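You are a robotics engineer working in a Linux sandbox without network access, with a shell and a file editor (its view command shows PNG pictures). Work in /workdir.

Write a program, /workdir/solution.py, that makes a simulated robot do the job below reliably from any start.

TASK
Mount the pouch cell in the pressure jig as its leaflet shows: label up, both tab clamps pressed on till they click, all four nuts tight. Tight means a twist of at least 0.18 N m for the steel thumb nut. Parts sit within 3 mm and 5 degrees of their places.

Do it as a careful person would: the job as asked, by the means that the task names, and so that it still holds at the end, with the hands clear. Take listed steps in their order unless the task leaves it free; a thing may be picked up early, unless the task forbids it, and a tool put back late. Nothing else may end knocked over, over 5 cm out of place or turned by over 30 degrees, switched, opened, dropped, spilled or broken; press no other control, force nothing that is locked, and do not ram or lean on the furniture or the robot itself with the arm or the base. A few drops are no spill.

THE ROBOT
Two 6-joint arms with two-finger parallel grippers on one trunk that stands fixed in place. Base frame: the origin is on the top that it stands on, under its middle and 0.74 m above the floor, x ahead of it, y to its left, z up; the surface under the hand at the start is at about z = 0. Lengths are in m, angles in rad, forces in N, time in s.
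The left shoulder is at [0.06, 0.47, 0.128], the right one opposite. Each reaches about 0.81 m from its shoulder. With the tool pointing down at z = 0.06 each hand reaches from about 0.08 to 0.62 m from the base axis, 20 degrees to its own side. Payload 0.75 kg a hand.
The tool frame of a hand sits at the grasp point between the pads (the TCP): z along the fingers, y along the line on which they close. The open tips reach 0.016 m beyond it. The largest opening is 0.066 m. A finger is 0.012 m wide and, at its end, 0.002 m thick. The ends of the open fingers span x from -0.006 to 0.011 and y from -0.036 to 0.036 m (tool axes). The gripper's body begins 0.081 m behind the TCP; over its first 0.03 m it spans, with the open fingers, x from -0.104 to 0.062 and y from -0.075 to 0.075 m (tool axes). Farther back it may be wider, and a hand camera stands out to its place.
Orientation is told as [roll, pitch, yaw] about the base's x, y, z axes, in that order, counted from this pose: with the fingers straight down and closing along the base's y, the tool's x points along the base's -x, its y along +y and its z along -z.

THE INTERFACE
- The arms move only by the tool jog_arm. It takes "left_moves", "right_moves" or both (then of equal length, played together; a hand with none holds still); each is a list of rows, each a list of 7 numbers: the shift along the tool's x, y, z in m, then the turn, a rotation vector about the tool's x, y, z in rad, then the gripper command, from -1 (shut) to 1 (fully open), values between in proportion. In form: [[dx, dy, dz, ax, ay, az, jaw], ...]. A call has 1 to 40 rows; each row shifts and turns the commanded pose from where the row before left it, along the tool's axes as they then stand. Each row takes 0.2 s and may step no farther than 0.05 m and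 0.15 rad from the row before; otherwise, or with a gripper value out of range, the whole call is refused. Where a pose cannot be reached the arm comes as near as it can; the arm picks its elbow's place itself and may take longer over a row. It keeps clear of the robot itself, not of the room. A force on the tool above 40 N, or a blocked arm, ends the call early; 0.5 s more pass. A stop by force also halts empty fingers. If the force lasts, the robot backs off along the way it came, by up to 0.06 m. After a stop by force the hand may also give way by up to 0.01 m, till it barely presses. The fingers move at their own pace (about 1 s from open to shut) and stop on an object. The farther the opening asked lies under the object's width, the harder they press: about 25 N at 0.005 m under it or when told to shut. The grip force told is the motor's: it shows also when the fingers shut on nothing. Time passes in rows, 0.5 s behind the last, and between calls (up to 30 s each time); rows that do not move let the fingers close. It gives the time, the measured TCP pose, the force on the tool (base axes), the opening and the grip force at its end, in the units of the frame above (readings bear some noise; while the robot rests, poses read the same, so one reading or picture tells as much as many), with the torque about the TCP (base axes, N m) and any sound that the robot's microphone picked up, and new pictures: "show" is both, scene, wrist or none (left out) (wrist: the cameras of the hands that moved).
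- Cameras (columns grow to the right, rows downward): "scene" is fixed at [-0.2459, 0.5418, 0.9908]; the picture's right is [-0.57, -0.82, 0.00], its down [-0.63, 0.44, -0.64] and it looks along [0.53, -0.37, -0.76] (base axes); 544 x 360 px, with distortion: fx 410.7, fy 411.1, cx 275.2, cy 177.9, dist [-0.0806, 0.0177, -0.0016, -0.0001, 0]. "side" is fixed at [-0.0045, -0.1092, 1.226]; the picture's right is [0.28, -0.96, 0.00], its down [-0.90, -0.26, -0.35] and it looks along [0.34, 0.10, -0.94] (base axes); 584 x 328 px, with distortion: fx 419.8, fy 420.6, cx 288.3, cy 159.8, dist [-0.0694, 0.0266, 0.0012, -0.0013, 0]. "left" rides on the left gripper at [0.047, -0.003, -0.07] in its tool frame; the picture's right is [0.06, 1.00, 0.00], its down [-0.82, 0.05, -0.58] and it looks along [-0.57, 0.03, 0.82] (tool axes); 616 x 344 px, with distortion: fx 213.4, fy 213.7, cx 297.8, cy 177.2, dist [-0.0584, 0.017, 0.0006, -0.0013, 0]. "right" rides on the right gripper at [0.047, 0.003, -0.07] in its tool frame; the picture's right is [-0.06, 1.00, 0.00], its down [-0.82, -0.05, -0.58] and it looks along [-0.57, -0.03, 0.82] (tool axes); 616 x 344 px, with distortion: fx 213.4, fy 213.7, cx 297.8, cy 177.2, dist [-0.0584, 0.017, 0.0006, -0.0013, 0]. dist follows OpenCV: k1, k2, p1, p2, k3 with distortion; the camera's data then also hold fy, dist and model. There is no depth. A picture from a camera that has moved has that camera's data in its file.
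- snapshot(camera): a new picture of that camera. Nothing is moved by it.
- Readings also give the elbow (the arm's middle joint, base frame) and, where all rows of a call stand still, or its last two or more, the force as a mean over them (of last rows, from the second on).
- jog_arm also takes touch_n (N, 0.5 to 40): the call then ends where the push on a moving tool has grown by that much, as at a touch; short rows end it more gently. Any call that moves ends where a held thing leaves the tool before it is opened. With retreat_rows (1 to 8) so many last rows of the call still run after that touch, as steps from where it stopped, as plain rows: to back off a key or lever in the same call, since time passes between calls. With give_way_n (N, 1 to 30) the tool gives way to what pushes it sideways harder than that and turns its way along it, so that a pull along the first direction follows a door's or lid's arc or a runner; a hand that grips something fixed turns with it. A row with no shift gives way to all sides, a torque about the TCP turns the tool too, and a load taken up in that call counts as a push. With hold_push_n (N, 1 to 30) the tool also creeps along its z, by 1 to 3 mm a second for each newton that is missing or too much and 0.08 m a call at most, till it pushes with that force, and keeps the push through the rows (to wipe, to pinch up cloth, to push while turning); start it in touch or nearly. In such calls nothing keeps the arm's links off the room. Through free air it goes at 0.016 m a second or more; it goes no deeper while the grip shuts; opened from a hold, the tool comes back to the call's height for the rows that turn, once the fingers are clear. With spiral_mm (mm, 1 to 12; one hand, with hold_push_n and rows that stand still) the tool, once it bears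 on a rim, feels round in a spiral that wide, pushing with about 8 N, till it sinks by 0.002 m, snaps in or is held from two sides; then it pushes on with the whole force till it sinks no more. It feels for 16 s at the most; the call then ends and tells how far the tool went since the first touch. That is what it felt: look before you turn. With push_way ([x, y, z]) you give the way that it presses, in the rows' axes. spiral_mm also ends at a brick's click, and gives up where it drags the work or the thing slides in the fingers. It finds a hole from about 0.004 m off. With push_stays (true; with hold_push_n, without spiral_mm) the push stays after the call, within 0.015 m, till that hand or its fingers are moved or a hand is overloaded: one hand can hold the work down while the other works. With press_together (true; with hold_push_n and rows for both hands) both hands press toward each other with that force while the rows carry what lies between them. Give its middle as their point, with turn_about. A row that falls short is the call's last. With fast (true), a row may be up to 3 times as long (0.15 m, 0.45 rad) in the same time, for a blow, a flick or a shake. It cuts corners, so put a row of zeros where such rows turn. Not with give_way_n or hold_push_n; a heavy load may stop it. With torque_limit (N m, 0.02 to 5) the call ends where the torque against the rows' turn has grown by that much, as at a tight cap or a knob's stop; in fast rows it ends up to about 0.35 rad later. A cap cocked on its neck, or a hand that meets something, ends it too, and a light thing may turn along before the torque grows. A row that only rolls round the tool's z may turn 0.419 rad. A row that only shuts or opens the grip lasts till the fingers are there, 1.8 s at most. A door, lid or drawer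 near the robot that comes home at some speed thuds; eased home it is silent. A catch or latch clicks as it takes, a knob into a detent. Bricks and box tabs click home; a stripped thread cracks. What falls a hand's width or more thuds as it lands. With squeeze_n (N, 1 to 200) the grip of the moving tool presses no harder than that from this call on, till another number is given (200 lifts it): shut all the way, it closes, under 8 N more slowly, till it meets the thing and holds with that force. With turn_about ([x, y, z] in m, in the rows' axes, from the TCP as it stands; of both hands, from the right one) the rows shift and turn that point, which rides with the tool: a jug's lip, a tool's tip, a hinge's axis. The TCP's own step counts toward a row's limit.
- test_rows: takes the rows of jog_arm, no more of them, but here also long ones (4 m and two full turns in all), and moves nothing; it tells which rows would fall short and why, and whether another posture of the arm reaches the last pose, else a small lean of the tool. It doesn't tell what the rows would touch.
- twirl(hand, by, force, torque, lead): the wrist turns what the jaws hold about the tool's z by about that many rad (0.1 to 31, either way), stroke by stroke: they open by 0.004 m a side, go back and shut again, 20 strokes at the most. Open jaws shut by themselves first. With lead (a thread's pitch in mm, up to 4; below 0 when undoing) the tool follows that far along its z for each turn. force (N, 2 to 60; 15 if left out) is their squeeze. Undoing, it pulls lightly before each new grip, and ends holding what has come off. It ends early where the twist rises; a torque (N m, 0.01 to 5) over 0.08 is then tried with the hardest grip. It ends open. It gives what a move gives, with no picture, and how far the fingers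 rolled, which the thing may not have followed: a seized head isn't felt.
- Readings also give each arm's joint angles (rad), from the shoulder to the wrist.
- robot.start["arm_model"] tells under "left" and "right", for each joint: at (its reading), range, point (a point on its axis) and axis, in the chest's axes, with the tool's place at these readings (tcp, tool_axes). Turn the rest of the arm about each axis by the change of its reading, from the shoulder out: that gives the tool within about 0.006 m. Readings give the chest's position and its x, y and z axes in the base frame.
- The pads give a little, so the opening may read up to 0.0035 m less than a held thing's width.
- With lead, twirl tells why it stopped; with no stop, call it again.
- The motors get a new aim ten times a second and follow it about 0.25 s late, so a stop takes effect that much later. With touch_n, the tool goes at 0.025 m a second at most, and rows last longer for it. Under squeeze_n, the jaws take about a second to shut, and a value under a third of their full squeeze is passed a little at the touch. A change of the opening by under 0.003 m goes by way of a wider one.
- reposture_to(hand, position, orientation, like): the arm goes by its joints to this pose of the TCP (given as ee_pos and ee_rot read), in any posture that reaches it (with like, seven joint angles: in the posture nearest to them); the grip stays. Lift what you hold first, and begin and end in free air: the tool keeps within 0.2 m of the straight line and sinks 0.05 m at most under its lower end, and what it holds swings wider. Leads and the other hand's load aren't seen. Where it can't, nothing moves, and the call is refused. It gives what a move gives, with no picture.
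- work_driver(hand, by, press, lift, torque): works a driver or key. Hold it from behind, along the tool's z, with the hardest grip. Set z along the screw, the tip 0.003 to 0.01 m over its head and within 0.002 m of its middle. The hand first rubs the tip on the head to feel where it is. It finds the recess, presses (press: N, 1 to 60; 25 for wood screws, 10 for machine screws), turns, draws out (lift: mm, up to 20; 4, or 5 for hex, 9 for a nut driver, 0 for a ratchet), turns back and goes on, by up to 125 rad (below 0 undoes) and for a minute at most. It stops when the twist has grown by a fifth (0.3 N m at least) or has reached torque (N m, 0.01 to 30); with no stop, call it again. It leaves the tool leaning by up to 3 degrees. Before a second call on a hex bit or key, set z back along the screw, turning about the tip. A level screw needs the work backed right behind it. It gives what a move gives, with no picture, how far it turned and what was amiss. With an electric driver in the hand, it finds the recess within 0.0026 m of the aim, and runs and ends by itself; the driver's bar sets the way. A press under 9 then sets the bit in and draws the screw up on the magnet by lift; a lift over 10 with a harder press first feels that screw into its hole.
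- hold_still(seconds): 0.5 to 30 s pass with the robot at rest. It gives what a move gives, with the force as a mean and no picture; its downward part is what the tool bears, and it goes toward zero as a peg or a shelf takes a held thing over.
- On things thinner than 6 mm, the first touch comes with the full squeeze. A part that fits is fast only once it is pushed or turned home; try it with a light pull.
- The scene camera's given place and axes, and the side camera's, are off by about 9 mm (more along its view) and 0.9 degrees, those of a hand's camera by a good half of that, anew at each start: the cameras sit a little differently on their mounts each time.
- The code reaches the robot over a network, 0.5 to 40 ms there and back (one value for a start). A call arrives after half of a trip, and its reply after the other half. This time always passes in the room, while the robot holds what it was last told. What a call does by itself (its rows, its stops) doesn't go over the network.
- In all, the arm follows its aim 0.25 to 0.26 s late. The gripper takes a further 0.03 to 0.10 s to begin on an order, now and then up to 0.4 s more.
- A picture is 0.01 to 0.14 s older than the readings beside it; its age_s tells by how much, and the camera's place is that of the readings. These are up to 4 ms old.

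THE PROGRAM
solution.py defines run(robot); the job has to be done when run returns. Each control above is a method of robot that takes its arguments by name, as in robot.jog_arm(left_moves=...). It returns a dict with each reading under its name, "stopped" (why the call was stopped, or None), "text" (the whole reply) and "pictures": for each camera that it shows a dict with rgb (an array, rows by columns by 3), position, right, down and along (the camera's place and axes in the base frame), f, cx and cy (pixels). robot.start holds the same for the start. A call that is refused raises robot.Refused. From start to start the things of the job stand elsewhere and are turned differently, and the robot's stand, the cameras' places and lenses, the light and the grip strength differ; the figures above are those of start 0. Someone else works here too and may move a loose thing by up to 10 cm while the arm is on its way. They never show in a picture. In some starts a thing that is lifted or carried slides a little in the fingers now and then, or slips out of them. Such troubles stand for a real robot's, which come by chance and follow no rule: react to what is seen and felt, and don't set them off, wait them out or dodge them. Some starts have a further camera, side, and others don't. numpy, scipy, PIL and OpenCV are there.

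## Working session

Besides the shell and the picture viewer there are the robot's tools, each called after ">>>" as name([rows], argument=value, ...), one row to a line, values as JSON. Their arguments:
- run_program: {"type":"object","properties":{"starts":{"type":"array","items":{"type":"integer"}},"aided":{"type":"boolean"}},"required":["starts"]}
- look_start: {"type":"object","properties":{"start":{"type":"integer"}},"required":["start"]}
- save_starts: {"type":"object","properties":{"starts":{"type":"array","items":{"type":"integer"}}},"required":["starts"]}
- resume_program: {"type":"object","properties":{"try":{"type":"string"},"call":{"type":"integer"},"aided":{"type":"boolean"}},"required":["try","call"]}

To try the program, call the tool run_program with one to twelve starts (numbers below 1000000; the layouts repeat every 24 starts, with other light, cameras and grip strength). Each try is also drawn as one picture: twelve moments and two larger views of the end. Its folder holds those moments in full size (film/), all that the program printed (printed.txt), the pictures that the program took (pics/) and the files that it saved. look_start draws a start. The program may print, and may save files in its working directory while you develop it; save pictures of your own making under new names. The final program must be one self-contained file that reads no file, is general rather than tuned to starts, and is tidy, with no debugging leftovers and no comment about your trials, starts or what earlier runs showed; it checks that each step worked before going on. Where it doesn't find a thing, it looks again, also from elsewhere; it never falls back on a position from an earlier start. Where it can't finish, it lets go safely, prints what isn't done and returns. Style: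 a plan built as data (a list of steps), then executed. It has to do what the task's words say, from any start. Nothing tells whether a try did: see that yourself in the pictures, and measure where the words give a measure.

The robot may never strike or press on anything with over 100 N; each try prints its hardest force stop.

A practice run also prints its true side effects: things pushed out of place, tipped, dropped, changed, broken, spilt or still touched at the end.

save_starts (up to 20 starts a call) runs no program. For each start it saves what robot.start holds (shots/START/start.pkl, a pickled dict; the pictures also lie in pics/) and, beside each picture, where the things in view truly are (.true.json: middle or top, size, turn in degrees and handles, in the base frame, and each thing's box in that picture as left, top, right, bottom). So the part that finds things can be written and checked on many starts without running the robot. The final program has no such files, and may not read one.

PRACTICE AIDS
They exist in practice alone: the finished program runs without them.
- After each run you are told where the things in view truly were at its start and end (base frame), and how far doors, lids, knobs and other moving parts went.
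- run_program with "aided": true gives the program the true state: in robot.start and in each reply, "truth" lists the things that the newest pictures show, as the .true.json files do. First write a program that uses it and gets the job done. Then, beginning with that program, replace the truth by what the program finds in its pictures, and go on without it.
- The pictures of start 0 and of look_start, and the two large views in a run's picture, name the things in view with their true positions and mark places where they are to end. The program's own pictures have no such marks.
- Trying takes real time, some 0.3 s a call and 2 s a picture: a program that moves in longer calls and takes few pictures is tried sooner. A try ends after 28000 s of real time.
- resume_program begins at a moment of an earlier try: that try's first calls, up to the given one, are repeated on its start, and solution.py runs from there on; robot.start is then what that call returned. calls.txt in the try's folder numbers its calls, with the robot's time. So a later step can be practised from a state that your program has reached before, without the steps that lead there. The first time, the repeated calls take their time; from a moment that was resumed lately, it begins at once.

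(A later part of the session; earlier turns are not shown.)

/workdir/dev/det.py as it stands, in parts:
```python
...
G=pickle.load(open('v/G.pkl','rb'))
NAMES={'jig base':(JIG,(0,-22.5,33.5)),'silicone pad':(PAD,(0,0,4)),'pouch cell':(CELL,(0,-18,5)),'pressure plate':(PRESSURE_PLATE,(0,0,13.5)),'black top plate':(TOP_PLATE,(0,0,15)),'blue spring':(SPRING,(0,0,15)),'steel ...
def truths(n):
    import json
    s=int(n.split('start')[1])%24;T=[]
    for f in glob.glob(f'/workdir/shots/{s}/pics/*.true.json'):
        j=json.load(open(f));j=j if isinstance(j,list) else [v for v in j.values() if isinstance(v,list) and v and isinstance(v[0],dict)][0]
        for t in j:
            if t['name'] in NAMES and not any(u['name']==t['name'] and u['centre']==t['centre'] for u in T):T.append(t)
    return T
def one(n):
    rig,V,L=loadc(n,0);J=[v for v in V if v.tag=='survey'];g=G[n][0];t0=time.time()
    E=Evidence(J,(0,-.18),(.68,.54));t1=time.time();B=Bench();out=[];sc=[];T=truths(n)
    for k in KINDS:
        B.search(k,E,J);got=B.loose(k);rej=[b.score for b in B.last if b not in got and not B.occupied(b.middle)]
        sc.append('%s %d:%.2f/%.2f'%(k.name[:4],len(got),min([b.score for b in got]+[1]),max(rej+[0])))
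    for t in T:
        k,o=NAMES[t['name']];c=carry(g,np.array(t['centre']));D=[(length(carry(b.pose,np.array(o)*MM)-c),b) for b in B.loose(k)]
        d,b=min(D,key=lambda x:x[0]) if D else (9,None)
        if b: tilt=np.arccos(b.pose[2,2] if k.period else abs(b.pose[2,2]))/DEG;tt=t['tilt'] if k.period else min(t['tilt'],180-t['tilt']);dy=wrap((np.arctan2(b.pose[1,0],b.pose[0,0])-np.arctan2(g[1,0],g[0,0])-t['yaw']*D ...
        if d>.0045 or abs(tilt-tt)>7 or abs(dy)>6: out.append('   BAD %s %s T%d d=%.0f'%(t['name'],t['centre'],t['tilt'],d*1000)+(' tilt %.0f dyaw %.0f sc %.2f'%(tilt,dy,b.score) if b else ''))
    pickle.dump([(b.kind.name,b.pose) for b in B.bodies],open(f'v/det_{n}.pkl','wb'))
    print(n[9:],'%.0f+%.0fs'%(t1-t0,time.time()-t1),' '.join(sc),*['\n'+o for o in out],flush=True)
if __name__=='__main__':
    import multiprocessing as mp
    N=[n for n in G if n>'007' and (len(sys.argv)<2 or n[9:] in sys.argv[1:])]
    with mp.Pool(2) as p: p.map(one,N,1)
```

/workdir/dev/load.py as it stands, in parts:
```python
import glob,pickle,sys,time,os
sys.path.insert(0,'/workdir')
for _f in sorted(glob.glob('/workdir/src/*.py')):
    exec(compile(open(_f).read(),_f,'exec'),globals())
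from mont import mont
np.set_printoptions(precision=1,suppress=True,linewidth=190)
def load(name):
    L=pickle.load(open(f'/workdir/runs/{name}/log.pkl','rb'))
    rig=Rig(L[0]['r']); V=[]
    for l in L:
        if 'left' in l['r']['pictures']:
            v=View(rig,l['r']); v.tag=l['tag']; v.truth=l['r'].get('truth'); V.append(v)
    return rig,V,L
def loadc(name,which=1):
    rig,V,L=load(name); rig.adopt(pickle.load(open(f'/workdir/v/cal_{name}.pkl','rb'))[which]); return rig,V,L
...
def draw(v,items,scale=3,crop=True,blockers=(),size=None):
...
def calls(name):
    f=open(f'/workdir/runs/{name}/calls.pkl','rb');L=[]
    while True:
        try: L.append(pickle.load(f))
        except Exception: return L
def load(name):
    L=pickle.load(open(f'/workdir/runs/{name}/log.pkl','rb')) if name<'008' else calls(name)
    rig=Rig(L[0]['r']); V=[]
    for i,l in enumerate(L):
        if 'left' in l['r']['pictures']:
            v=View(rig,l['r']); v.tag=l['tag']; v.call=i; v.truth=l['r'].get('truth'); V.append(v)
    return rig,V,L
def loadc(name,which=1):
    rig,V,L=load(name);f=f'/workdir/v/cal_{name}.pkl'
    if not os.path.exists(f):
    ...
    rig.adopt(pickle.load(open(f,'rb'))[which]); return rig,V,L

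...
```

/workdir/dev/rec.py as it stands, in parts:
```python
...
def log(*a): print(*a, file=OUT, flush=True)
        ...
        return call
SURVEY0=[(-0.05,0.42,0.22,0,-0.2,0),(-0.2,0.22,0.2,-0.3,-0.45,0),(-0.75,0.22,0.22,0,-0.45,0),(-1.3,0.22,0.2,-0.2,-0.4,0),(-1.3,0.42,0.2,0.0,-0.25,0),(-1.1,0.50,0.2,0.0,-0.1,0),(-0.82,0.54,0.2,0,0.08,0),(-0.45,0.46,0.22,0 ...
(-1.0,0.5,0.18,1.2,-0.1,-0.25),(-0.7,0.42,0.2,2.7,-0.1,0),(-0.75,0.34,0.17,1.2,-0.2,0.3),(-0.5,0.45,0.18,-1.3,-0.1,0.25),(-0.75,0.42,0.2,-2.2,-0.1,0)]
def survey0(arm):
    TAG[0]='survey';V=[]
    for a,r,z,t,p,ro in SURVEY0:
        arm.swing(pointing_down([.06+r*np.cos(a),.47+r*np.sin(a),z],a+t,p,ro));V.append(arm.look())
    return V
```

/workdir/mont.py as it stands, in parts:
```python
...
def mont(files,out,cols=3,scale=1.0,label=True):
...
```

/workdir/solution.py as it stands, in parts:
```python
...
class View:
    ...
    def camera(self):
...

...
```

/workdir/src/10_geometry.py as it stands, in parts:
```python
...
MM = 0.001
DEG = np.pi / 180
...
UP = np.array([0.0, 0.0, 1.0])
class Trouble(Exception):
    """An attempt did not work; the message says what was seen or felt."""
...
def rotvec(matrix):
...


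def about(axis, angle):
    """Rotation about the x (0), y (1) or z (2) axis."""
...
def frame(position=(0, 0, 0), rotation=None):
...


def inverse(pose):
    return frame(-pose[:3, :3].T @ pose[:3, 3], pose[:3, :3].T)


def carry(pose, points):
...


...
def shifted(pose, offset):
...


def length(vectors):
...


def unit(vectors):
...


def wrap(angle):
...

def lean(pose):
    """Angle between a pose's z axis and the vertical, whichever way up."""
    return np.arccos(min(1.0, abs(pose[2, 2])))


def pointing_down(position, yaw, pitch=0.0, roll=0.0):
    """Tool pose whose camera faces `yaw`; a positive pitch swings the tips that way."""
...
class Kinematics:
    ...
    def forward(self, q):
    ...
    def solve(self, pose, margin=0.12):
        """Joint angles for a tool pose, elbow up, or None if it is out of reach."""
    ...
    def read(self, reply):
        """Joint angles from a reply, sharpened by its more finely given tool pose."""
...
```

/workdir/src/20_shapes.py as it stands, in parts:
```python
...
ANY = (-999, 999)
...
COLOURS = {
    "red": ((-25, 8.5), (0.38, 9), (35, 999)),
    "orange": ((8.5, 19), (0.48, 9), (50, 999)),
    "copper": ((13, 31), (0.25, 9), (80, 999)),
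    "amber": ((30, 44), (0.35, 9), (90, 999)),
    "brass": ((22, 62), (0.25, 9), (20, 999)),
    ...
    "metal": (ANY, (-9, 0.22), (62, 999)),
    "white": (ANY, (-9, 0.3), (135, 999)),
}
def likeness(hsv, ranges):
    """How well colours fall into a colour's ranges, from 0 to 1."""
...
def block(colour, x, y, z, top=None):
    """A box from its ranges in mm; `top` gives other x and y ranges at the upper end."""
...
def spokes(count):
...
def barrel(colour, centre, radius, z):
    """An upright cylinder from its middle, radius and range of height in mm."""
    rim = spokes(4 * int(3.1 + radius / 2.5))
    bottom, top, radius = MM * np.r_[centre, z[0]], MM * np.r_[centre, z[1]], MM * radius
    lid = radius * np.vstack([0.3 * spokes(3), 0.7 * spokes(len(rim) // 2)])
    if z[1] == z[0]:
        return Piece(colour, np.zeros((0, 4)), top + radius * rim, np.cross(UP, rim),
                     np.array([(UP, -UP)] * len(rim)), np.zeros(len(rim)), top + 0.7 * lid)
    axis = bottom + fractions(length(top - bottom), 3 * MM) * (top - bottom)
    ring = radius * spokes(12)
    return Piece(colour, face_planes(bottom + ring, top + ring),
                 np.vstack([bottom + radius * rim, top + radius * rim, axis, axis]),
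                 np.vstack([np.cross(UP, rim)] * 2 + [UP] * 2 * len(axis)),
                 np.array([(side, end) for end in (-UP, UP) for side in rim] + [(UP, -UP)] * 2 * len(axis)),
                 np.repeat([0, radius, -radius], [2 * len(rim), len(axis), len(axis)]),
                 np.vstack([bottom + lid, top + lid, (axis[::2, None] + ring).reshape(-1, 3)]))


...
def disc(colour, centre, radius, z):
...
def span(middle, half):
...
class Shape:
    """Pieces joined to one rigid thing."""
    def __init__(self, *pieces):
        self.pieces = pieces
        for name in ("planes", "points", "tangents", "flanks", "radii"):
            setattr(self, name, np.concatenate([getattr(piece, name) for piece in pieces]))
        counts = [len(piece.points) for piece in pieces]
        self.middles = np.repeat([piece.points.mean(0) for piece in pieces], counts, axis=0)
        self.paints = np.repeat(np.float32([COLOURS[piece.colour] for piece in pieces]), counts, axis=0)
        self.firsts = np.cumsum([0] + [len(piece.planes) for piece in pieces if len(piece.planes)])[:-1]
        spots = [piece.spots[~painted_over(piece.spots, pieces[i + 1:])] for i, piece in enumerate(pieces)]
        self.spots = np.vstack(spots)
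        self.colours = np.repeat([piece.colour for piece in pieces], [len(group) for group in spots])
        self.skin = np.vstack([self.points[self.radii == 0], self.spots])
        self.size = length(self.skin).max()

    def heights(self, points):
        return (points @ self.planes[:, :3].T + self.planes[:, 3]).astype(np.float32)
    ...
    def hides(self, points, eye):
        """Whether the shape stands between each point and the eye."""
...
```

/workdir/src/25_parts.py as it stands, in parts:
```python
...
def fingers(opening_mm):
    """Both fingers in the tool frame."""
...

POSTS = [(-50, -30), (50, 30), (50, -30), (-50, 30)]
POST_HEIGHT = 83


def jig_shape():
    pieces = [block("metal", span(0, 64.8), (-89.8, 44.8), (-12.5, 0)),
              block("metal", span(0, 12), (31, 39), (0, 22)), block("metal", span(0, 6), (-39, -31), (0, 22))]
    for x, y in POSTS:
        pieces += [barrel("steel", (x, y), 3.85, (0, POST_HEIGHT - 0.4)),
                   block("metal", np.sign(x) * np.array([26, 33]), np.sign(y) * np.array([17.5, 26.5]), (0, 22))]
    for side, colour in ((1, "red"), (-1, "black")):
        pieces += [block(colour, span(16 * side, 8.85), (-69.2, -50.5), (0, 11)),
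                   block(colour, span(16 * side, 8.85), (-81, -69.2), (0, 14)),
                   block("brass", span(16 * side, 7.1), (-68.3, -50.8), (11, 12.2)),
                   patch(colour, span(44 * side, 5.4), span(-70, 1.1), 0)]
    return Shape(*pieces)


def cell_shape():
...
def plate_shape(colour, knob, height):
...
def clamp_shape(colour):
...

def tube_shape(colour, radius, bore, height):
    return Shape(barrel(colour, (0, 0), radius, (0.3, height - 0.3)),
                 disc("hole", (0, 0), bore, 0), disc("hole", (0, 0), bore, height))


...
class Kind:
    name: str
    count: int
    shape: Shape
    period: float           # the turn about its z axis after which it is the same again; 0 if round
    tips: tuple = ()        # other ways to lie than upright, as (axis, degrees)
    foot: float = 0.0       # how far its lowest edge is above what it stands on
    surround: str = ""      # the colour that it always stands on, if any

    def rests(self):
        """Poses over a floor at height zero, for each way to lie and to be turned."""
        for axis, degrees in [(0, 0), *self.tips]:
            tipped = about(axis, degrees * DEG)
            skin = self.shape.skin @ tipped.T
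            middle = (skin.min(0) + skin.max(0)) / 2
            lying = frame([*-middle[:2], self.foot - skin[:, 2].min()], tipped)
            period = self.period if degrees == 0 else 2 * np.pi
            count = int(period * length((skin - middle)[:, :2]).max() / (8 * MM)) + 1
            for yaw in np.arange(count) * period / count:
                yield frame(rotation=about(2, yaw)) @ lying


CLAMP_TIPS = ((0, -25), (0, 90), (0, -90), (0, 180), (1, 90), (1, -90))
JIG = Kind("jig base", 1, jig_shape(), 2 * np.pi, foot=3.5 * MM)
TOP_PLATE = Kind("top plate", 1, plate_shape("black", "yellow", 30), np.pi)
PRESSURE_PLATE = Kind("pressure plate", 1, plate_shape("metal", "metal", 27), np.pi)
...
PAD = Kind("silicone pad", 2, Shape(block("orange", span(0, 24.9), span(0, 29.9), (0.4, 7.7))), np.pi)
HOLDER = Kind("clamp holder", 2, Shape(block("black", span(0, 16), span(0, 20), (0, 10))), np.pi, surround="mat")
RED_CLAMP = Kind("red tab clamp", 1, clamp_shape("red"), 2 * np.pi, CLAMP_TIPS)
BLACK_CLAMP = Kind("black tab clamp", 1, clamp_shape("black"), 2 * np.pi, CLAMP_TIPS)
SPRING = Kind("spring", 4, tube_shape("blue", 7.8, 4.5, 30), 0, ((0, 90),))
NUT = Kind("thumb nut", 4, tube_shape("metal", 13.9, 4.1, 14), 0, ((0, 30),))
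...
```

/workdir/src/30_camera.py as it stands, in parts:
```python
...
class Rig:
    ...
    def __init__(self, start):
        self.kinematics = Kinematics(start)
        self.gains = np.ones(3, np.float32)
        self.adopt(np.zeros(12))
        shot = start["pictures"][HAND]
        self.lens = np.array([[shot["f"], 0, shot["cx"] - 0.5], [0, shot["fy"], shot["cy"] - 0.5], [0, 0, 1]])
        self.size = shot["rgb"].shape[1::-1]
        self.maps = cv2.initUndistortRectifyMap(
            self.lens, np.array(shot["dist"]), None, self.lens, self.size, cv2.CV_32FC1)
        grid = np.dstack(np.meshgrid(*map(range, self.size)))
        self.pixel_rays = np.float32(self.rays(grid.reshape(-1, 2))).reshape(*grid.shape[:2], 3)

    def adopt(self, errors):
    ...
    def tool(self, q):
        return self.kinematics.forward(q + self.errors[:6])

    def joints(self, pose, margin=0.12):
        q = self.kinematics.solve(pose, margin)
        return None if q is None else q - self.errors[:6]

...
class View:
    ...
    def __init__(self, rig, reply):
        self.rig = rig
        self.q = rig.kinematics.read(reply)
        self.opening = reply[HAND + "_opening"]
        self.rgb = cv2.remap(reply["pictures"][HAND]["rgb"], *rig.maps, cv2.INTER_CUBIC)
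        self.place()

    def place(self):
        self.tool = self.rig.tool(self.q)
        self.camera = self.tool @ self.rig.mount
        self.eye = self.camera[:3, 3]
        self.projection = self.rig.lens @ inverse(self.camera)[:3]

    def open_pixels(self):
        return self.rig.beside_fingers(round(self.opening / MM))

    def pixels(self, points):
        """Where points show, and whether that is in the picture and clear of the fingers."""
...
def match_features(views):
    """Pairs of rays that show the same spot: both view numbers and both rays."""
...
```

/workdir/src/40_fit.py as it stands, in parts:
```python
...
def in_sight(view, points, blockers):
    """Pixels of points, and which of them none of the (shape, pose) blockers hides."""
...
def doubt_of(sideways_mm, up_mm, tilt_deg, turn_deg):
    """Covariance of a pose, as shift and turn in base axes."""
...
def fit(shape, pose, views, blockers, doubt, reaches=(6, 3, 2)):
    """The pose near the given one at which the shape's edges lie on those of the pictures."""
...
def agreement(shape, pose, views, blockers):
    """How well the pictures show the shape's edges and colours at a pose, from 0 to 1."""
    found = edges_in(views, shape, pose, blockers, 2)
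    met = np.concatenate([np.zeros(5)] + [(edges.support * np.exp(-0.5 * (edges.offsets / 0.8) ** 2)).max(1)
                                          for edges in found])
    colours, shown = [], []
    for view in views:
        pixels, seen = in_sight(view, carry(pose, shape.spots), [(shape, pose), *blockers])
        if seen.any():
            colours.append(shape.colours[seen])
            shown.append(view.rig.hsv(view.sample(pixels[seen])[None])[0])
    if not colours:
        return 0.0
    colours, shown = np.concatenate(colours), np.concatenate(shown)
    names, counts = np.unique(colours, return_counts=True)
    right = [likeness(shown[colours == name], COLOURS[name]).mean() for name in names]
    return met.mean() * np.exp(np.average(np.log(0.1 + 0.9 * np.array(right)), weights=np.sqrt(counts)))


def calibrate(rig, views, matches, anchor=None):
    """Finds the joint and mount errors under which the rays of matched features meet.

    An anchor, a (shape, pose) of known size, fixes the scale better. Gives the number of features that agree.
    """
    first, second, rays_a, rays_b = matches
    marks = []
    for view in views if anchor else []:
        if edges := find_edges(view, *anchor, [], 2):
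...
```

View /workdir/v/a.png

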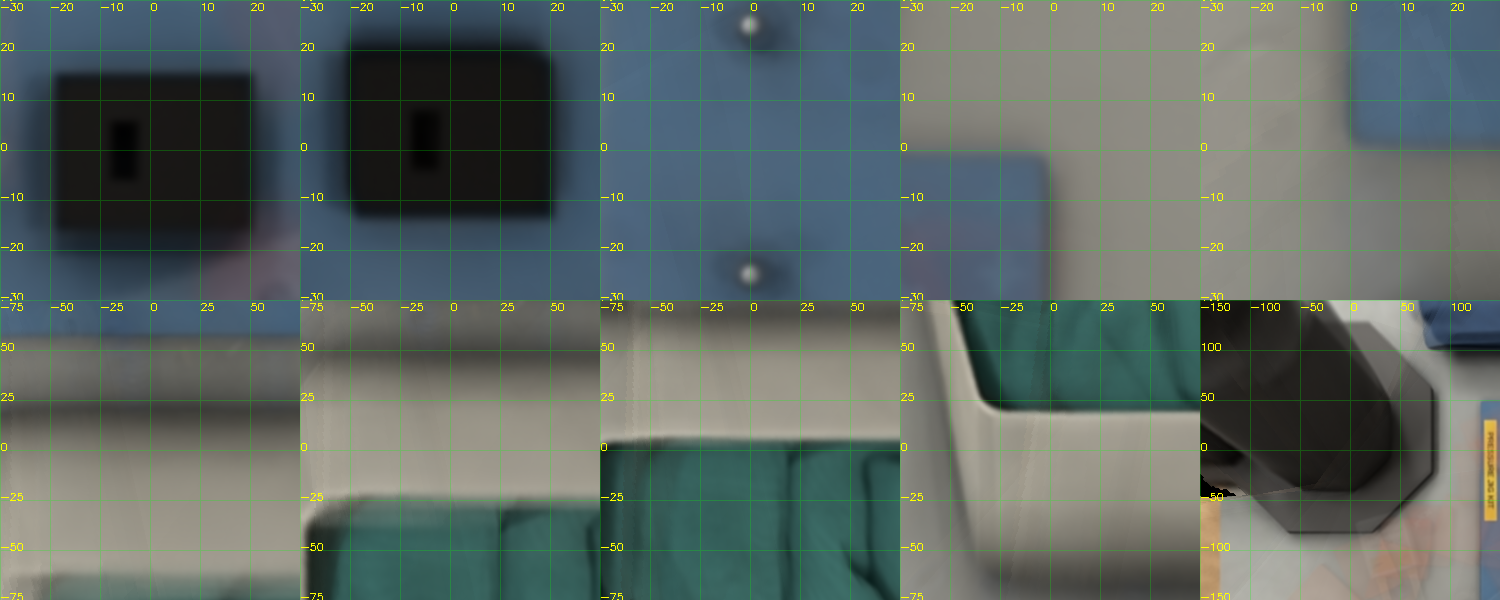

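```bash
cd /workdir && python - <<'E'
import re
def sub(f,a,b,cnt=1):
    s=open(f).read();assert a in s,(f,a);open(f,'w').write(s.replace(a,b,cnt))
open('dev/ed.py','w').write('''import glob
def sub(f,a,b,cnt=1):
    f=glob.glob('/workdir/src/%s*'%f)[0] if len(f)<3 else f
    s=open(f).read();assert a in s,(f,a);open(f,'w').write(s.replace(a,b,cnt))
def cut(f,a,z,b):
    """replace from the start of a up to (not including) z"""
    f=glob.glob('/workdir/src/%s*'%f)[0] if len(f)<3 else f
    s=open(f).read();i=s.index(a);j=s.index(z,i+1) if z else len(s);open(f,'w').write(s[:i]+b+s[j:])
''')
f='src/25_parts.py'
sub(f,'def jig_shape():','''def mat_shape():
    return Shape(block("mat", span(0, 164.6), span(0, 289.6), (0, 6)),
                 *[block("black", span(100, 20), span(y, 16), (6, 16)) for y in (235, -220)],
                 *[barrel("steel", (-125, y), 3, (6, 21)) for y in (-110, -160, -210, -260)])


def jig_shape():''')
sub(f,'''def tube_shape(colour, radius, bore, height):
    return Shape(barrel(colour, (0, 0), radius, (0.3, height - 0.3)),
                 disc("hole", (0, 0), bore, 0), disc("hole", (0, 0), bore, height))
''','''def spring_shape():
    return Shape(barrel("blue", (0, 0), 7.8, (0.3, 29.7)), *[disc("hole", (0, 0), 4.5, z) for z in (0, 30)])


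def nut_shape():
    return Shape(barrel("mirror", (0, 0), 13.9, (0.3, 13.7)),
                 *[disc(colour, (0, 0), radius, z) for colour, radius in (("metal", 13.8), ("hole", 4.1))
                   for z in (0, 14)])
''')
sub(f,'''    surround: str = ""      # the colour that it always stands on, if any
''','')
sub(f,'''HOLDER = Kind("clamp holder", 2, Shape(block("black", span(0, 16), span(0, 20), (0, 10))), np.pi, surround="mat")
''','')
sub(f,'JIG = Kind','MAT = Kind("kit mat", 1, mat_shape(), 2 * np.pi)\nJIG = Kind')
s=open(f).read();s=s[:s.index('SPRING = Kind')]+'''SPRING = Kind("spring", 4, spring_shape(), 0, ((0, 90),))
NUT = Kind("thumb nut", 4, nut_shape(), 0, ((0, 30),))
KINDS = [JIG, TOP_PLATE, PRESSURE_PLATE, CELL, PAD, RED_CLAMP, SPRING, BLACK_CLAMP, NUT]
''';open(f,'w').write(s)
f='src/20_shapes.py'
sub(f,'''    "white":''','''    "mirror": (ANY, ANY, ANY),
    "white":''')
sub(f,'''    lid = radius * np.vstack([0.3 * spokes(3), 0.7 * spokes(len(rim) // 2)])
''','''    lid = radius * (0.3 * spokes(4) if colour == "hole" else np.vstack([0.5 * spokes(5), 0.75 * rim[::2]]))
''')
sub(f,'top + 0.7 * lid','top + lid')
sub(f,'''        self.spots = np.vstack(spots)
        self.colours = np.repeat([piece.colour for piece in pieces], [len(group) for group in spots])
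        self.skin = np.vstack([self.points[self.radii == 0], self.spots])
''','''        colours = np.repeat([piece.colour for piece in pieces], [len(group) for group in spots])
        self.spots, self.colours = np.vstack(spots)[colours != "mirror"], colours[colours != "mirror"]
        self.skin = np.vstack([self.points[self.radii == 0], *spots])
        self.middle = pieces[0].points.mean(0)
''')
f='src/30_camera.py'
sub(f,'''        self.adopt(np.zeros(12))
''','''        self.stand = np.eye(4)
        self.adopt(np.zeros(12))
''')
sub(f,'return self.kinematics.forward(q + self.errors[:6])','return self.stand @ self.kinematics.forward(q + self.errors[:6])')
sub(f,'self.kinematics.solve(pose, margin)','self.kinematics.solve(inverse(self.stand) @ pose, margin)')
sub(f,'''        self.place()

    def place''','''        self.place()

    @functools.cached_property
    def tints(self):
        """For each pixel, how like each colour it is, from 0 to 255; a hole is darker than all round it."""
        hsv = self.rig.hsv(self.rgb)
        tints = {colour: likeness(hsv, ranges) for colour, ranges in COLOURS.items()}
        filled = cv2.morphologyEx(hsv[..., 2], cv2.MORPH_CLOSE, np.ones((15, 15)))
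        tints["hole"] = np.maximum(tints["hole"], np.clip(3 * (0.88 - hsv[..., 2] / (filled + 1)), 0, 1))
        return np.uint8(255 * cv2.merge(list(tints.values())))

    def place''')
f='src/40_fit.py'
s=open(f).read();i=s.index('    colours, shown = [], []');j=s.index('def calibrate')
s=s[:i]+'''    names, numbers = np.unique(shape.colours, return_inverse=True)
    channels = np.array([list(COLOURS).index(name) for name in names])
    counts, right = np.full(len(names), 1e-6), np.zeros(len(names))
    for view in views:
        pixels, seen = in_sight(view, carry(pose, shape.spots), [(shape, pose), *blockers])
        column, row = pixels[seen].round().astype(int).T
        counts += np.bincount(numbers[seen], minlength=len(names))
        right += np.bincount(numbers[seen], view.tints[row, column, channels[numbers[seen]]] / 255, len(names))
    return met.mean() * np.exp(np.average(np.log(0.1 + 0.9 * right / counts), weights=np.sqrt(counts)))


'''+s[j:];open(f,'w').write(s)
E
cat > src/45_search.py <<'E'


# ---------------------------------------------------------------- searching

class Evidence:
    """For a grid of points over the table: how far the views agree on each colour there."""

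    CELL, LAYER, LAYERS, RIM = 2 * MM, 3 * MM, 14, 50

    def __init__(self, views, low, high):
        self.low = np.array(low)
        columns, rows = ((np.array(high) - low) / self.CELL).astype(int) + 1
        self.places = self.low + self.CELL * np.dstack(np.meshgrid(range(columns), range(rows)))
        sums = np.zeros((self.LAYERS, rows, columns, len(COLOURS)), np.float32)
        for view in views:
            steepness = np.maximum(-view.rig.pixel_rays @ np.float32(view.camera[2, :3]), 0)
            weight = (view.open_pixels() > 0) * steepness ** 4 * np.float32(0.25 / view.eye[2]) ** 2
            planes = view.tints * weight[..., None]
            for level, layer in enumerate(sums):
                grid = [[self.CELL, 0, low[0]], [0, self.CELL, low[1]], [0, 0, level * self.LAYER], [0, 0, 1]]
                layer += cv2.warpPerspective(planes, view.projection @ grid, (columns, rows),
                                             flags=cv2.INTER_LINEAR | cv2.WARP_INVERSE_MAP)
        total = sums[..., list(COLOURS).index("mirror")] / 255 + 0.02
        self.shares = {colour: np.pad(np.uint8(sums[..., i] / total), [(0, 0)] + 2 * [(self.RIM, self.RIM)])
                       for i, colour in enumerate(COLOURS)}

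    def mean(self, colour, points):
        """For each place: the mean share of the colour at these offsets from it."""
        rows, columns = self.places.shape[:2]
        total = np.zeros((rows, columns), np.uint16)
        for x, y, z in np.round(points / [self.CELL, self.CELL, self.LAYER]).astype(int) + [self.RIM, self.RIM, 0]:
            total += self.shares[colour][min(max(z, 0), self.LAYERS - 1), y:y + rows, x:x + columns]
        return total / np.float32(255 * len(points))

    def match(self, shape, pose):
        """For each place: how like the shape, lying so, the colours are."""
        seen = ~shape.hides(shape.spots, carry(inverse(pose), 10 * UP))
        spots, colours = carry(pose, shape.spots[seen]), shape.colours[seen]
        names, counts = np.unique(colours, return_counts=True)
        weights = np.float32(counts ** 0.3 / (counts ** 0.3).sum())
        score = np.prod([(self.mean(name, thinned(spots[colours == name], 50)) + 0.02) ** weight
                         for name, weight in zip(names, weights)], axis=0)
        outline, main = carry(pose, shape.skin), names[counts.argmax()]
        around = outline[np.argmax(outline @ spokes(12).T, axis=0)] + 7 * MM * spokes(12)
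        around[:, 2] = outline[:, 2].max()
        return score if main == "metal" else score * (1 - 0.8 * self.mean(main, around))

    def proposals(self, kind, free, count):
        """Groups of likely poses at the `count` likeliest of the free places."""
        peaks = []
        for rest, floor in itertools.product(kind.rests(), (0.0, MAT_TOP)):
            pose = shifted(rest, floor * UP)
            score = cv2.GaussianBlur(self.match(kind.shape, pose), (0, 0), 0.6) * free
            for _ in range(count):
                _, best, _, (x, y) = cv2.minMaxLoc(score)
                peaks.append((best, self.places[y, x], shifted(pose, [*self.places[y, x], 0])))
                cv2.circle(score, (x, y), 7, 0, -1)
        groups = []
        for best, place, pose in sorted(peaks, key=lambda peak: -peak[0]):
            poses = next((poses for middle, poses in groups if length(middle - place) < 14 * MM), None)
            if poses is not None:
                poses.append(pose)
            elif best > 0.15:
                groups.append((place, [pose]))
        return [poses for _, poses in groups[:count]]

    def mat_poses(self):
        """Both ways in which the mat can lie on the largest patch of its colour."""
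        blue = cv2.morphologyEx(np.uint8(self.mean("mat", MAT_TOP * UP[None]) > 0.5), cv2.MORPH_OPEN, np.ones((5, 5)))
        outlines = cv2.findContours(blue, cv2.RETR_EXTERNAL, cv2.CHAIN_APPROX_SIMPLE)[0]
        if not outlines:
            raise Trouble("the kit mat is not in sight")
        middle, (width, depth), degrees = cv2.minAreaRect(max(outlines, key=cv2.contourArea))
        return [frame([*(self.low + self.CELL * np.array(middle)), 0],
                      about(2, (degrees + 90 * (width > depth) + flip) * DEG)) for flip in (0, 180)]


def thinned(points, count):
    return points[np.random.default_rng(0).permutation(len(points))[:count]]


@dataclass(eq=False)
class Body:
    kind: Kind
    pose: np.ndarray
    score: float = 0.0
    seat: np.ndarray = None     # once mounted, its pose on the jig

    @property
    def middle(self):
        return carry(self.pose, self.kind.shape.middle)

    def distance(self, points):
        return self.kind.shape.distance(carry(inverse(self.pose), points))


class Bench:
    """What is known to lie where."""

    CONVINCING = 0.2

    def __init__(self):
        self.bodies = []

    def loose(self, kind):
        return [body for body in self.bodies if body.kind is kind and body.seat is None]

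    def near(self, place, reach, but=None):
        """(shape, pose) of the bodies that come within reach of a place."""
        return [(body.kind.shape, body.pose) for body in self.bodies
                if body is not but and length((body.pose[:3, 3] - place)[:2]) < reach + body.kind.shape.size]

    def examine(self, kind, poses, views):
        """The body that fits best when starting from the first few different ones among the poses."""
        views = best_views(views, carry(poses[0], kind.shape.spots), 4)
        blockers = self.near(poses[0][:3, 3], 0.06)
        distinct = []
        for pose in poses:
            if len(distinct) < 3 + 2 * len(kind.tips) and not any(alike(kind, pose, other) for other in distinct):
                distinct.append(pose)
        fitted = [fit(kind.shape, pose, views, blockers, doubt_of(5, 5, 10, 12)) for pose in distinct]
        return max((Body(kind, pose, agreement(kind.shape, pose, views, blockers)) for pose in fitted),
                   key=lambda body: body.score)

    def search(self, kind, evidence, views):
        """Adds those of a kind that are still missing, as far as the views show them."""
        missing = kind.count - sum(body.kind is kind for body in self.bodies)
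        if not missing:
            return
        free = np.ones(evidence.places.shape[:2], np.uint8)
        for body in self.bodies:
            for piece in body.kind.shape.pieces[body.kind is MAT:]:
                cells = (carry(body.pose, piece.points)[:, :2] - evidence.low) / evidence.CELL
                cv2.fillConvexPoly(free, cv2.convexHull(cells.round().astype(np.int32)), 0)
        found = [self.examine(kind, poses, views) for poses in evidence.proposals(kind, free, missing + 2)]
        self.last=found
        for body in sorted(found, key=lambda body: -body.score):
            free = all(other.distance(body.middle[None])[0] > 2 * MM for other in self.bodies if other.kind is not MAT)
            if missing and free and body.score > self.CONVINCING:
                self.bodies.append(body)
                missing -= 1


def alike(kind, pose, other):
    turn = inverse(other) @ pose
    angle = length(rotvec(turn[:3, :3])) if kind.period else lean(turn)
    return length(carry(turn, kind.shape.middle) - kind.shape.middle) < 8 * MM and angle < 20 * DEG


def best_views(views, points, count):
    def worth(view):
        return view.pixels(points)[1].mean() * view.eye[2] / length(view.eye - points.mean(0)) ** 3

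    return sorted(views, key=worth)[-count:]


def level_on_mat(rig, views):
    """Finds the mat and shifts the frame so that the table under it lies level at height zero."""
    poses = [fit(MAT.shape, pose, views, [], doubt_of(5, 8, 1.5, 1), (12, 6, 3, 2))
             for pose in Evidence(views, *WORK_AREA).mat_poses()]
    seen = max(poses, key=lambda pose: agreement(MAT.shape, pose, views, []))
    level = frame(seen[:3, 3] * [1, 1, 0], about(2, heading(seen)))
    rig.stand = level @ inverse(seen) @ rig.stand
    for view in views:
        view.place()
    return Body(MAT, level)
E
python - <<'E'
import sys;sys.path.insert(0,'/workdir/dev')
from ed import *
sub('25','POST_HEIGHT = 83\n','POST_HEIGHT = 83\nMAT_TOP = 6 * MM\nWORK_AREA = (0.0, -0.18), (0.68, 0.56)\n')
sub('10','def lean(pose):','''def heading(pose):
    return np.arctan2(pose[1, 0], pose[0, 0])


def lean(pose):''')
cut('dev/det.py','def one(n):',"if __name__",'''def one(n):
    rig,V,L=loadc(n,0);J=[v for v in V if v.tag=='survey'];t0=time.time()
    B=Bench();B.bodies.append(level_on_mat(rig,J));g=rig.stand@G[n][0]
    E=Evidence(J,*WORK_AREA);t1=time.time();out=[];sc=[];T=truths(n)
    for k in KINDS:
        B.search(k,E,J);got=B.loose(k);rej=[b.score for b in B.last if b not in got and all(o.distance(b.middle[None])[0]>.002 for o in B.bodies[1:])]
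        sc.append('%s%d:%02d/%02d'%(k.name[:3],len(got),100*min([b.score for b in got]+[.99]),100*max(rej+[0])))
    for t in T:
        k,o=NAMES[t['name']];c=carry(g,np.array(t['centre']));D=[(length(carry(b.pose,np.array(o)*MM)-c),b) for b in B.loose(k)]
        d,b=min(D,key=lambda x:x[0]) if D else (9,None)
        if b: tilt=np.arccos(b.pose[2,2] if k.period else abs(b.pose[2,2]))/DEG;tt=t['tilt'] if k.period else min(t['tilt'],180-t['tilt']);dy=wrap((np.arctan2(b.pose[1,0],b.pose[0,0])-np.arctan2(g[1,0],g[0,0])-t['yaw']*DEG)*2*np.pi/k.period)*k.period/2/np.pi/DEG if k.period and tt<60 else 0
        if d>.004 or abs(tilt-tt)>9 or abs(dy)>8: out.append('%s(%d,%d)T%d d%.0f'%(k.name[:3],t['centre'][0]*1e3,t['centre'][1]*1e3,t['tilt'],d*1000)+(' t%.0f y%.0f s%.2f'%(tilt,dy,b.score) if d<.02 else ''))
    pickle.dump((rig.stand,[(b.kind.name,b.pose) for b in B.bodies]),open(f'v/det2_{n}.pkl','wb'))
    z=carry(g,np.array([[.05,0,0],[.05,.45,0],[.6,-.1,0],[.6,.45,0]]))[:,2]*1e3
    print(n[9:],'%.0f+%.0fs z%.1f..%.1f'%(t1-t0,time.time()-t1,z.min(),z.max()),' '.join(sc[3:]),'|','; '.join(out),flush=True)
''')
E
python dev/det.py
```

```text
1 5+18s z-0.1..0.4 pou1:58/03 sil2:52/29 red1:41/03 spr4:49/06 bla1:40/10 thu4:51/26 | 
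13 5+19s z-0.1..0.1 pou1:64/00 sil2:57/00 red1:53/11 spr4:62/06 bla1:43/14 thu4:42/39 | thu(308,-85)T37 d178
14 4+18s z0.3..0.6 pou1:29/05 sil2:64/00 red1:41/03 spr4:41/06 bla1:55/12 thu4:55/40 | 
16 6+18s z-0.2..1.1 pou1:51/00 sil2:53/00 red1:32/03 spr4:32/10 bla0:99/06 thu3:58/19 | bla(440,-83)T41 d9000; thu(548,4)T26 d275
2 5+18s z-0.7..0.4 pou1:57/00 sil2:57/00 red1:31/04 spr4:57/07 bla1:39/08 thu4:46/24 | 
20 5+18s z0.2..0.4 pou1:48/00 sil2:64/00 red1:43/04 spr4:56/06 bla1:50/12 thu4:59/27 | red(386,209)T25 d4 t17 y-178 s0.43
21 5+19s z-0.2..0.1 pou1:57/00 sil2:52/00 red1:34/00 spr4:33/04 bla0:99/16 thu4:59/30 | bla(548,-62)T95 d9000
22 5+15s z0.1..0.6 pou1:42/00 sil2:50/00 red1:27/02 spr4:46/06 bla1:49/06 thu4:25/17 | thu(549,-77)T25 d56
4 5+16s z-0.8..1.1 pou1:55/00 sil2:60/00 red1:38/05 spr4:55/07 bla1:30/09 thu4:62/28 | bla(507,-99)T90 d7 t162 y0 s0.30
3 4+17s z0.2..0.7 pou1:57/03 sil2:44/00 red1:30/02 spr4:36/05 bla1:33/10 thu4:54/20 | 
6 4+16s z0.0..1.3 pou1:50/05 sil2:45/00 red1:30/02 spr4:43/05 bla0:99/06 thu4:58/23 | bla(633,-31)T25 d9000
5 4+17s z-0.1..1.2 pou1:50/00 sil2:46/00 red1:31/07 spr4:46/06 bla1:25/07 thu4:45/25 | bla(192,115)T90 d1 t178 y0 s0.25
24 4+17s z-0.1..0.2 pou1:61/00 sil2:68/00 red1:36/03 spr4:56/08 bla1:54/08 thu4:63/33 | 
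31 5+16s z0.0..0.7 pou1:51/00 sil2:47/00 red1:28/04 spr4:48/05 bla0:99/09 thu4:57/24 | bla(397,-90)T25 d9000
32 4+17s z-1.0..0.9 pou1:57/00 sil2:59/15 red1:39/05 spr4:52/08 bla1:31/14 thu4:60/33 | 
33 6+16s z-0.2..0.5 pou1:65/00 sil2:54/00 red1:35/05 spr4:50/07 bla1:52/06 thu4:67/39 | 
34 4+17s z-0.4..0.1 pou1:56/03 sil2:56/00 red1:45/05 spr4:51/07 bla1:45/07 thu4:71/37 | 
35 6+16s z-0.3..0.5 pou1:56/06 sil2:61/00 red1:51/04 spr4:51/13 bla1:34/10 thu4:66/36 | bla(477,26)T25 d2 t13 y-171 s0.35
36 4+16s z-0.5..-0.2 pou1:57/10 sil2:62/00 red1:32/04 spr4:47/05 bla1:49/10 thu4:69/26 | 
39 6+14s z-0.7..0.8 pou1:52/10 sil2:46/08 red1:27/03 spr4:48/06 bla1:31/05 thu4:54/23 | bla(294,-101)T90 d5 t160 y0 s0.31
41 4+16s z-0.2..0.4 pou1:57/00 sil2:48/00 red1:36/07 spr4:43/04 bla0:99/10 thu4:69/25 | bla(324,-93)T90 d9000
42 6+16s z-0.5..0.6 pou1:54/04 sil2:58/00 red1:50/05 spr4:61/07 bla1:37/11 thu4:72/33 | 
43 4+18s z-0.5..0.5 pou1:55/00 sil2:55/00 red1:45/00 spr4:48/04 bla1:42/09 thu4:67/24 | 
47 6+13s z-0.6..0.6 pou1:52/00 sil2:39/23 red1:52/03 spr4:52/07 bla1:33/12 thu4:69/32 | 
```

```bash
cd /workdir && cat > dev/env.py <<'E'
from det import *
P=[]
for n in list(G)[::2]+['007_start6']:
    rig,V,L=loadc(n,0);J=[v for v in V if v.tag=='survey'];rig.stand=pickle.load(open(f'v/det2_{n}.pkl','rb'))[0];[v.place() for v in J]
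    i,j,a,b=match_features(J);C=np.array([v.camera for v in J]);a=np.einsum('nij,nj->ni',C[i,:3,:3],a);b=np.einsum('nij,nj->ni',C[j,:3,:3],b);d=C[j,:3,3]-C[i,:3,3]
    nn=np.cross(a,b);t=(np.cross(d,b)*nn).sum(1)/(nn*nn).sum(1);gap=abs((d*unit(nn)).sum(1));p=(C[i,:3,3]+a*t[:,None])[(gap<.0005)&(length(nn)>.2)&(t>0)]
    q=p[(p[:,0]>.6)&(p[:,0]<1)&(p[:,1]>-.1)&(p[:,1]<.5)]
    w=np.ones(len(q));X=np.c_[q[:,0]-.6,q[:,1]-.2,np.ones(len(q))]
    for it in range(20): M=np.linalg.lstsq(X*w[:,None],q[:,2]*w,rcond=None)[0];w=1/(1+((X@M-q[:,2])/.003)**2)
    s=p[(p[:,1]>.55)&(p[:,1]<.75)&(p[:,0]>.2)&(p[:,0]<.5)]
    print(n,len(q),M*1000,'shirt',len(s),np.median(s[:,2]) if len(s) else '')
k=rig.kinematics;print(k.limits*10,k.upper,k.fore,k.hand)
for z in (.01,.03,.1,.15):
  print(z,[(p,[round(f([r for r in np.arange(.02,.9,.005) if k.solve(pointing_down([.06+r,.47,z],0,p*DEG),.04) is not None] or [0]),3).__float__() for f in (min,max)]) for p in (-45,-20,0,20,45,60)])
E
python dev/env.py
```

```text
007_start1 52 [1762.3  -18.4  -16.4] shirt 9 0.03538821165623268
007_start14 67 [1737.5  -67.8    1.9] shirt 9 0.036119477654286136
007_start2 57 [1719.6   -0.9   24.5] shirt 4 0.03634447515583504
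007_start21 51 [1776.2   11.8  -48. ] shirt 6 0.03505614991554873
007_start3 31 [1723.3 -130.3  -14.9] shirt 4 0.037878492771370065
007_start5 23 [1886.8  -90.6  -33.7] shirt 6 0.03373118839806166
008_start24 47 [1721.5  -69.4   30.4] shirt 4 0.03708674495965046
008_start32 48 [1785.9  -92.2   37.3] shirt 9 0.03510966367404805
008_start34 67 [1715.7  137.3   -8.7] shirt 4 0.033372401254385245
008_start36 33 [1779.2  -73.1  -18.2] shirt 2 0.03439196533331598
008_start41 44 [1817.8  -36.5   23.5] shirt 1 0.038011431297509946
008_start43 44 [1715.9  279.9    5.7] shirt 3 0.03427264736761704
007_start6 41 [1692.    -8.2    7.4] shirt 6 0.03568555831869841
[[-30.5  30.5]
 [-18.2  12.2]
 [  0.3  31.1]
 [-30.5  30.5]
 [-18.3  22. ]
 [-30.5  30.5]] 0.3058662452772453 0.30001009982998905 0.1997136199661906
0.01 [(-45, [0.02, 0.445]), (-20, [0.02, 0.53]), (0, [0.02, 0.595]), (20, [0.115, 0.665]), (45, [0.65, 0.735]), (60, [0.0, 0.0])]
0.03 [(-45, [0.02, 0.44]), (-20, [0.02, 0.525]), (0, [0.02, 0.59]), (20, [0.07, 0.66]), (45, [0.635, 0.74]), (60, [0.76, 0.765])]
0.1 [(-45, [0.02, 0.405]), (-20, [0.02, 0.51]), (0, [0.02, 0.575]), (20, [0.07, 0.645]), (45, [0.145, 0.73]), (60, [0.73, 0.77])]
0.15 [(-45, [0.02, 0.36]), (-20, [0.02, 0.495]), (0, [0.02, 0.56]), (20, [0.07, 0.63]), (45, [0.145, 0.72]), (60, [0.175, 0.76])]
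```

```bash
cd /workdir && cat > dev/cov.py <<'E'
from det import *
rig,V,L=loadc('008_start24',0);k=rig.kinematics
src=open('dev/rec.py').read();exec(src[src.index('SURVEY0='):src.index('def survey0')])
pts=np.array([[x,y,.012] for x in np.arange(.04,.65,.025) for y in np.arange(-.14,.51,.025) if np.hypot(x-.06,y-.47)>.12 and (x<.58 or -.1<y<.05)])
def pose(c): a,r,z,t,p,ro=c;return pointing_down([.06+r*np.cos(a),.47+r*np.sin(a),z],a+t,p,ro)
v=V[0]
def worth(c):
    P=pose(c);q=rig.joints(P,.25)
    if q is None or q[4]<.4 or q[2]<.62 or P[0,3]>.55 or P[1,3]<-.1: return None
    v.q=q;v.place();px,seen=v.pixels(pts)
    for o in .015*spokes(4): seen&=v.pixels(pts+o)[1]
    d=length(pts-v.eye);return seen*(v.eye[2]/d)**1.5/d
C=[(a,r,z,t,p,ro) for a in np.arange(-1.6,.11,.1) for r in (.2,.28,.36,.44,.5,.55,.6) for z in (.15,.18,.22) for t in (-.7,0,.7) for p in (-.45,-.3,-.15,0,.15,.3) for ro in (0,)]
W=[worth(c) for c in C];C=[c for c,w in zip(C,W) if w is not None];W=np.array([w for w in W if w is not None],np.float32);print(len(C))
def w0(c):
    v.q=rig.joints(pose(c),.04);v.place();px,seen=v.pixels(pts)
    for o in .015*spokes(4): seen&=v.pixels(pts+o)[1]
    d=length(pts-v.eye);return seen*(v.eye[2]/d)**1.5/d
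old=np.array([w0(c) for c in SURVEY0]);F=old[9:]
def s3(A): return np.sort(A,0)[-3:].sum(0)
print('old',np.percentile(s3(old),[0,2,5,25,50]))
sel=[]
def best(sel):
    top=np.sort(np.vstack([F,W[sel]]),0)[-3:].astype(np.float32);S=top[1]+top[2]+np.maximum(top[0],W)
    return int(np.argmin(((S+1)**-3).mean(1)))
for i in range(12): sel.append(best(sel))
for it in range(4):
    for i in range(len(sel)): sel[i]=best(sel[:i]+sel[i+1:])
print('new',np.percentile(s3(np.vstack([F,W[sel]])),[0,2,5,25,50]))
for c in sorted(C[i] for i in sel): print(tuple(round(float(x),2) for x in c),end=', ')
S=s3(np.vstack([F,W[sel]]));print([(tuple((pts[i,:2]*1000).round().tolist())) for i in np.argsort(S)[:10]])
E
python dev/cov.py
```

```text
4366
old [2.  2.8 3.5 6.3 8.2]
new [3.8 4.6 5.6 8.1 9.4]
(-1.5, 0.36, 0.22, -0.7, -0.45, 0.0), (-1.4, 0.44, 0.15, -0.7, -0.45, 0.0), (-1.3, 0.5, 0.15, -0.7, -0.3, 0.0), (-1.2, 0.55, 0.18, -0.7, 0.15, 0.0), (-1.1, 0.2, 0.15, 0.0, -0.45, 0.0), (-1.1, 0.2, 0.15, 0.7, -0.3, 0.0), (-1.0, 0.55, 0.22, -0.7, 0.3, 0.0), (-0.8, 0.55, 0.18, 0.0, 0.15, 0.0), (-0.8, 0.6, 0.15, 0.0, 0.3, 0.0), (-0.4, 0.5, 0.15, 0.7, -0.3, 0.0), (-0.3, 0.36, 0.15, 0.7, -0.45, 0.0), (0.0, 0.36, 0.15, -0.7, -0.45, 0.0), [(515.0, -140.0), (640.0, -90.0), (490.0, -140.0), (640.0, 10.0), (640.0, -65.0), (540.0, -140.0), (565.0, -140.0), (615.0, -90.0), (640.0, 35.0), (640.0, -15.0)]
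```

```bash
cd /workdir && python - <<'E'
import sys;sys.path.insert(0,'/workdir/dev')
from ed import *
sub('25','''POSTS = [''','''@functools.cache
def hand(opening_mm):
    """The fingers with their rail, the camera, the bracket opposite it and the motor."""
    return Shape(*fingers(opening_mm).pieces, block("black", span(0, 29), span(0, 75), (-111, -78)),
                 block("black", (28, 63), span(0, 12), (-111, -64)),
                 block("black", (-108, -28), span(0, 23), (-115, -84), top=((-83, -28), span(0, 23))),
                 block("black", (-110, 45), span(0, 40), (-150, -111)), barrel("black", (0, 0), 45, (-240, -150)))


POSTS = [''')
cut('25','@dataclass(eq=False)\nclass Kind',None,'''@dataclass(eq=False)
class Kind:
    name: str
    count: int
    shape: Shape
    period: float               # the turn about its z axis after which it is the same again; 0 if round
    pinches: tuple = ()         # where to hold it, as (point, axis along which the fingers close, width) in mm
    ways: tuple = ((0, 0),)     # the ways it can lie, the handiest first, as (axis, degrees) from upright
    foot: float = 0.0           # how far its lowest edge is above what it stands on

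    def lying(self, axis, degrees):
        """Its pose when it lies tipped so on the origin."""
        tipped = about(axis, degrees * DEG)
        skin = self.shape.skin @ tipped.T
        return frame([*-(skin.min(0) + skin.max(0))[:2] / 2, self.foot - skin[:, 2].min()], tipped)

    def rests(self):
        """Poses on the origin for each way to lie and to be turned."""
        for axis, degrees in self.ways:
            pose = self.lying(axis, degrees)
            period = 2 * np.pi if degrees else self.period
            count = int(period * length(carry(pose, self.shape.skin)[:, :2]).max() / (8 * MM)) + 1
            for yaw in np.arange(count) * period / count:
                yield turned(yaw) @ pose

    def spins(self):
        """The turns about its z axis that leave it the same."""
        return [turned(yaw) for yaw in np.arange(0, 6.28, self.period or 15 * DEG)]


CLAMP_PINCHES = (((0, -3, 9), 0, 18.5), ((0, 0, 9), 1, 26.5))
CLAMP_WAYS = ((0, -25), (0, 90), (0, -90), (1, 90), (1, -90), (0, 180))
KNOB_PINCHES = (((0, 0, 15), 0, 22),)
MAT = Kind("kit mat", 1, mat_shape(), 2 * np.pi)
JIG = Kind("jig base", 1, jig_shape(), 2 * np.pi, foot=3.5 * MM)
TOP_PLATE = Kind("top plate", 1, plate_shape("black", "yellow", 30), np.pi, KNOB_PINCHES)
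PRESSURE_PLATE = Kind("pressure plate", 1, plate_shape("metal", "metal", 27), np.pi, KNOB_PINCHES)
CELL = Kind("pouch cell", 1, cell_shape(), 2 * np.pi, (((0, 0, 5.5), 0, 50),))
PAD = Kind("silicone pad", 2, Shape(block("orange", span(0, 24.9), span(0, 29.9), (0.4, 7.7))), np.pi,
           (((0, 0, 5.5), 0, 50),))
RED_CLAMP = Kind("red tab clamp", 1, clamp_shape("red"), 2 * np.pi, CLAMP_PINCHES, CLAMP_WAYS)
BLACK_CLAMP = Kind("black tab clamp", 1, clamp_shape("black"), 2 * np.pi, CLAMP_PINCHES, CLAMP_WAYS)
SPRING = Kind("spring", 4, spring_shape(), 0, (((0, 0, 15), 0, 16), ((0, 0, 15), 2, 30)), ((0, 0), (0, 90)))
NUT = Kind("thumb nut", 4, nut_shape(), 0, (((0, 0, 7), 0, 28), ((0, 0, 7), 2, 14)), ((0, 0), (0, 30), (0, 90)))
KINDS = [JIG, TOP_PLATE, PRESSURE_PLATE, CELL, PAD, RED_CLAMP, SPRING, BLACK_CLAMP, NUT]
''')
sub('10','def inverse(pose):','''def turned(yaw):
    return frame(rotation=about(2, yaw))


def inverse(pose):''')
E
sed -n 1,200p dev/x2.py; python - <<'E'
import sys;sys.path.insert(0,'/workdir/dev')
from load import *
L=calls('012_start0')
print(L[-1]['r']['text']);print(L[0]['r'].keys())
print([ (k.name,len(k.shape.skin)) for k in KINDS+[MAT]],len(hand(20).skin))
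E
```

```text
def run(robot):
    robot=Rec(robot);arm=Arm(robot);V=survey0(arm);arm.rig.calibrate(V)
    a=-1.085
    arm.swing(pointing_down([.06+.38*np.cos(a),.47+.38*np.sin(a),0.2],a,0.7))
    g=np.array([1.0848131688352298, -0.07294794195625187, 2.4281090740559637, 3.2324130399528256e-20, -1.0635684785099184, -0.00018683116477014695])
    g=g+[0,-0.0,-0.12,0,0.68,0];arm.play(list(np.linspace(arm.aim,g,20)),fast=True)
    robot.reposture_to(hand='right',position=[0.36,-0.10,0.20],orientation=[0,0,a+np.pi/2-np.pi*3/4],like=robot.start['right_joint angles'])
    TAG[0]='grip'
    for i in range(8):
        robot.jog_arm(right_moves=[[0,0,0,0,0,-np.pi/8*(i>0),0.515]]*2+[[0,0,0,0,0,0,0.515]]*4)
        arm.play([arm.aim]);arm.look()
taken
dict_keys(['stopped', 'text', 't', 'left_ee_pos', 'left_ee_rot', 'left_ft_force', 'left_torque', 'left_opening', 'left_gripper_force', 'left_joint angles', 'left_elbow', 'right_ee_pos', 'right_ee_rot', 'right_ft_force', 'right_torque', 'right_opening', 'right_gripper_force', 'right_joint angles', 'right_elbow', 'chest position', 'chest axes', 'truth', 'pictures', 'arm_model'])
[('jig base', 4462), ('top plate', 918), ('pressure plate', 906), ('pouch cell', 662), ('silicone pad', 372), ('red tab clamp', 416), ('spring', 156), ('black tab clamp', 404), ('thumb nut', 246), ('kit mat', 7590)] 4739
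```

```bash
cd /workdir && python - <<'E'
import sys;sys.path.insert(0,'/workdir/dev')
from load import *
rig,V,L=loadc('007_start3',0);J=[v for v in V if v.tag=='survey']
sh=Shape(barrel('black',(0,0),52,(0,15)),barrel('black',(0,0),32,(0,130)),barrel('black',(60,470),112,(0,8)),barrel('black',(60,470),55,(0,170)))
mont([cv2.imread('shots/3/pics/000_scene.png')]+[draw(J[i],[(sh,np.eye(4))],1,False) for i in (3,10,13)],'v/a.png',2)
E
```

```text
(no output)
```

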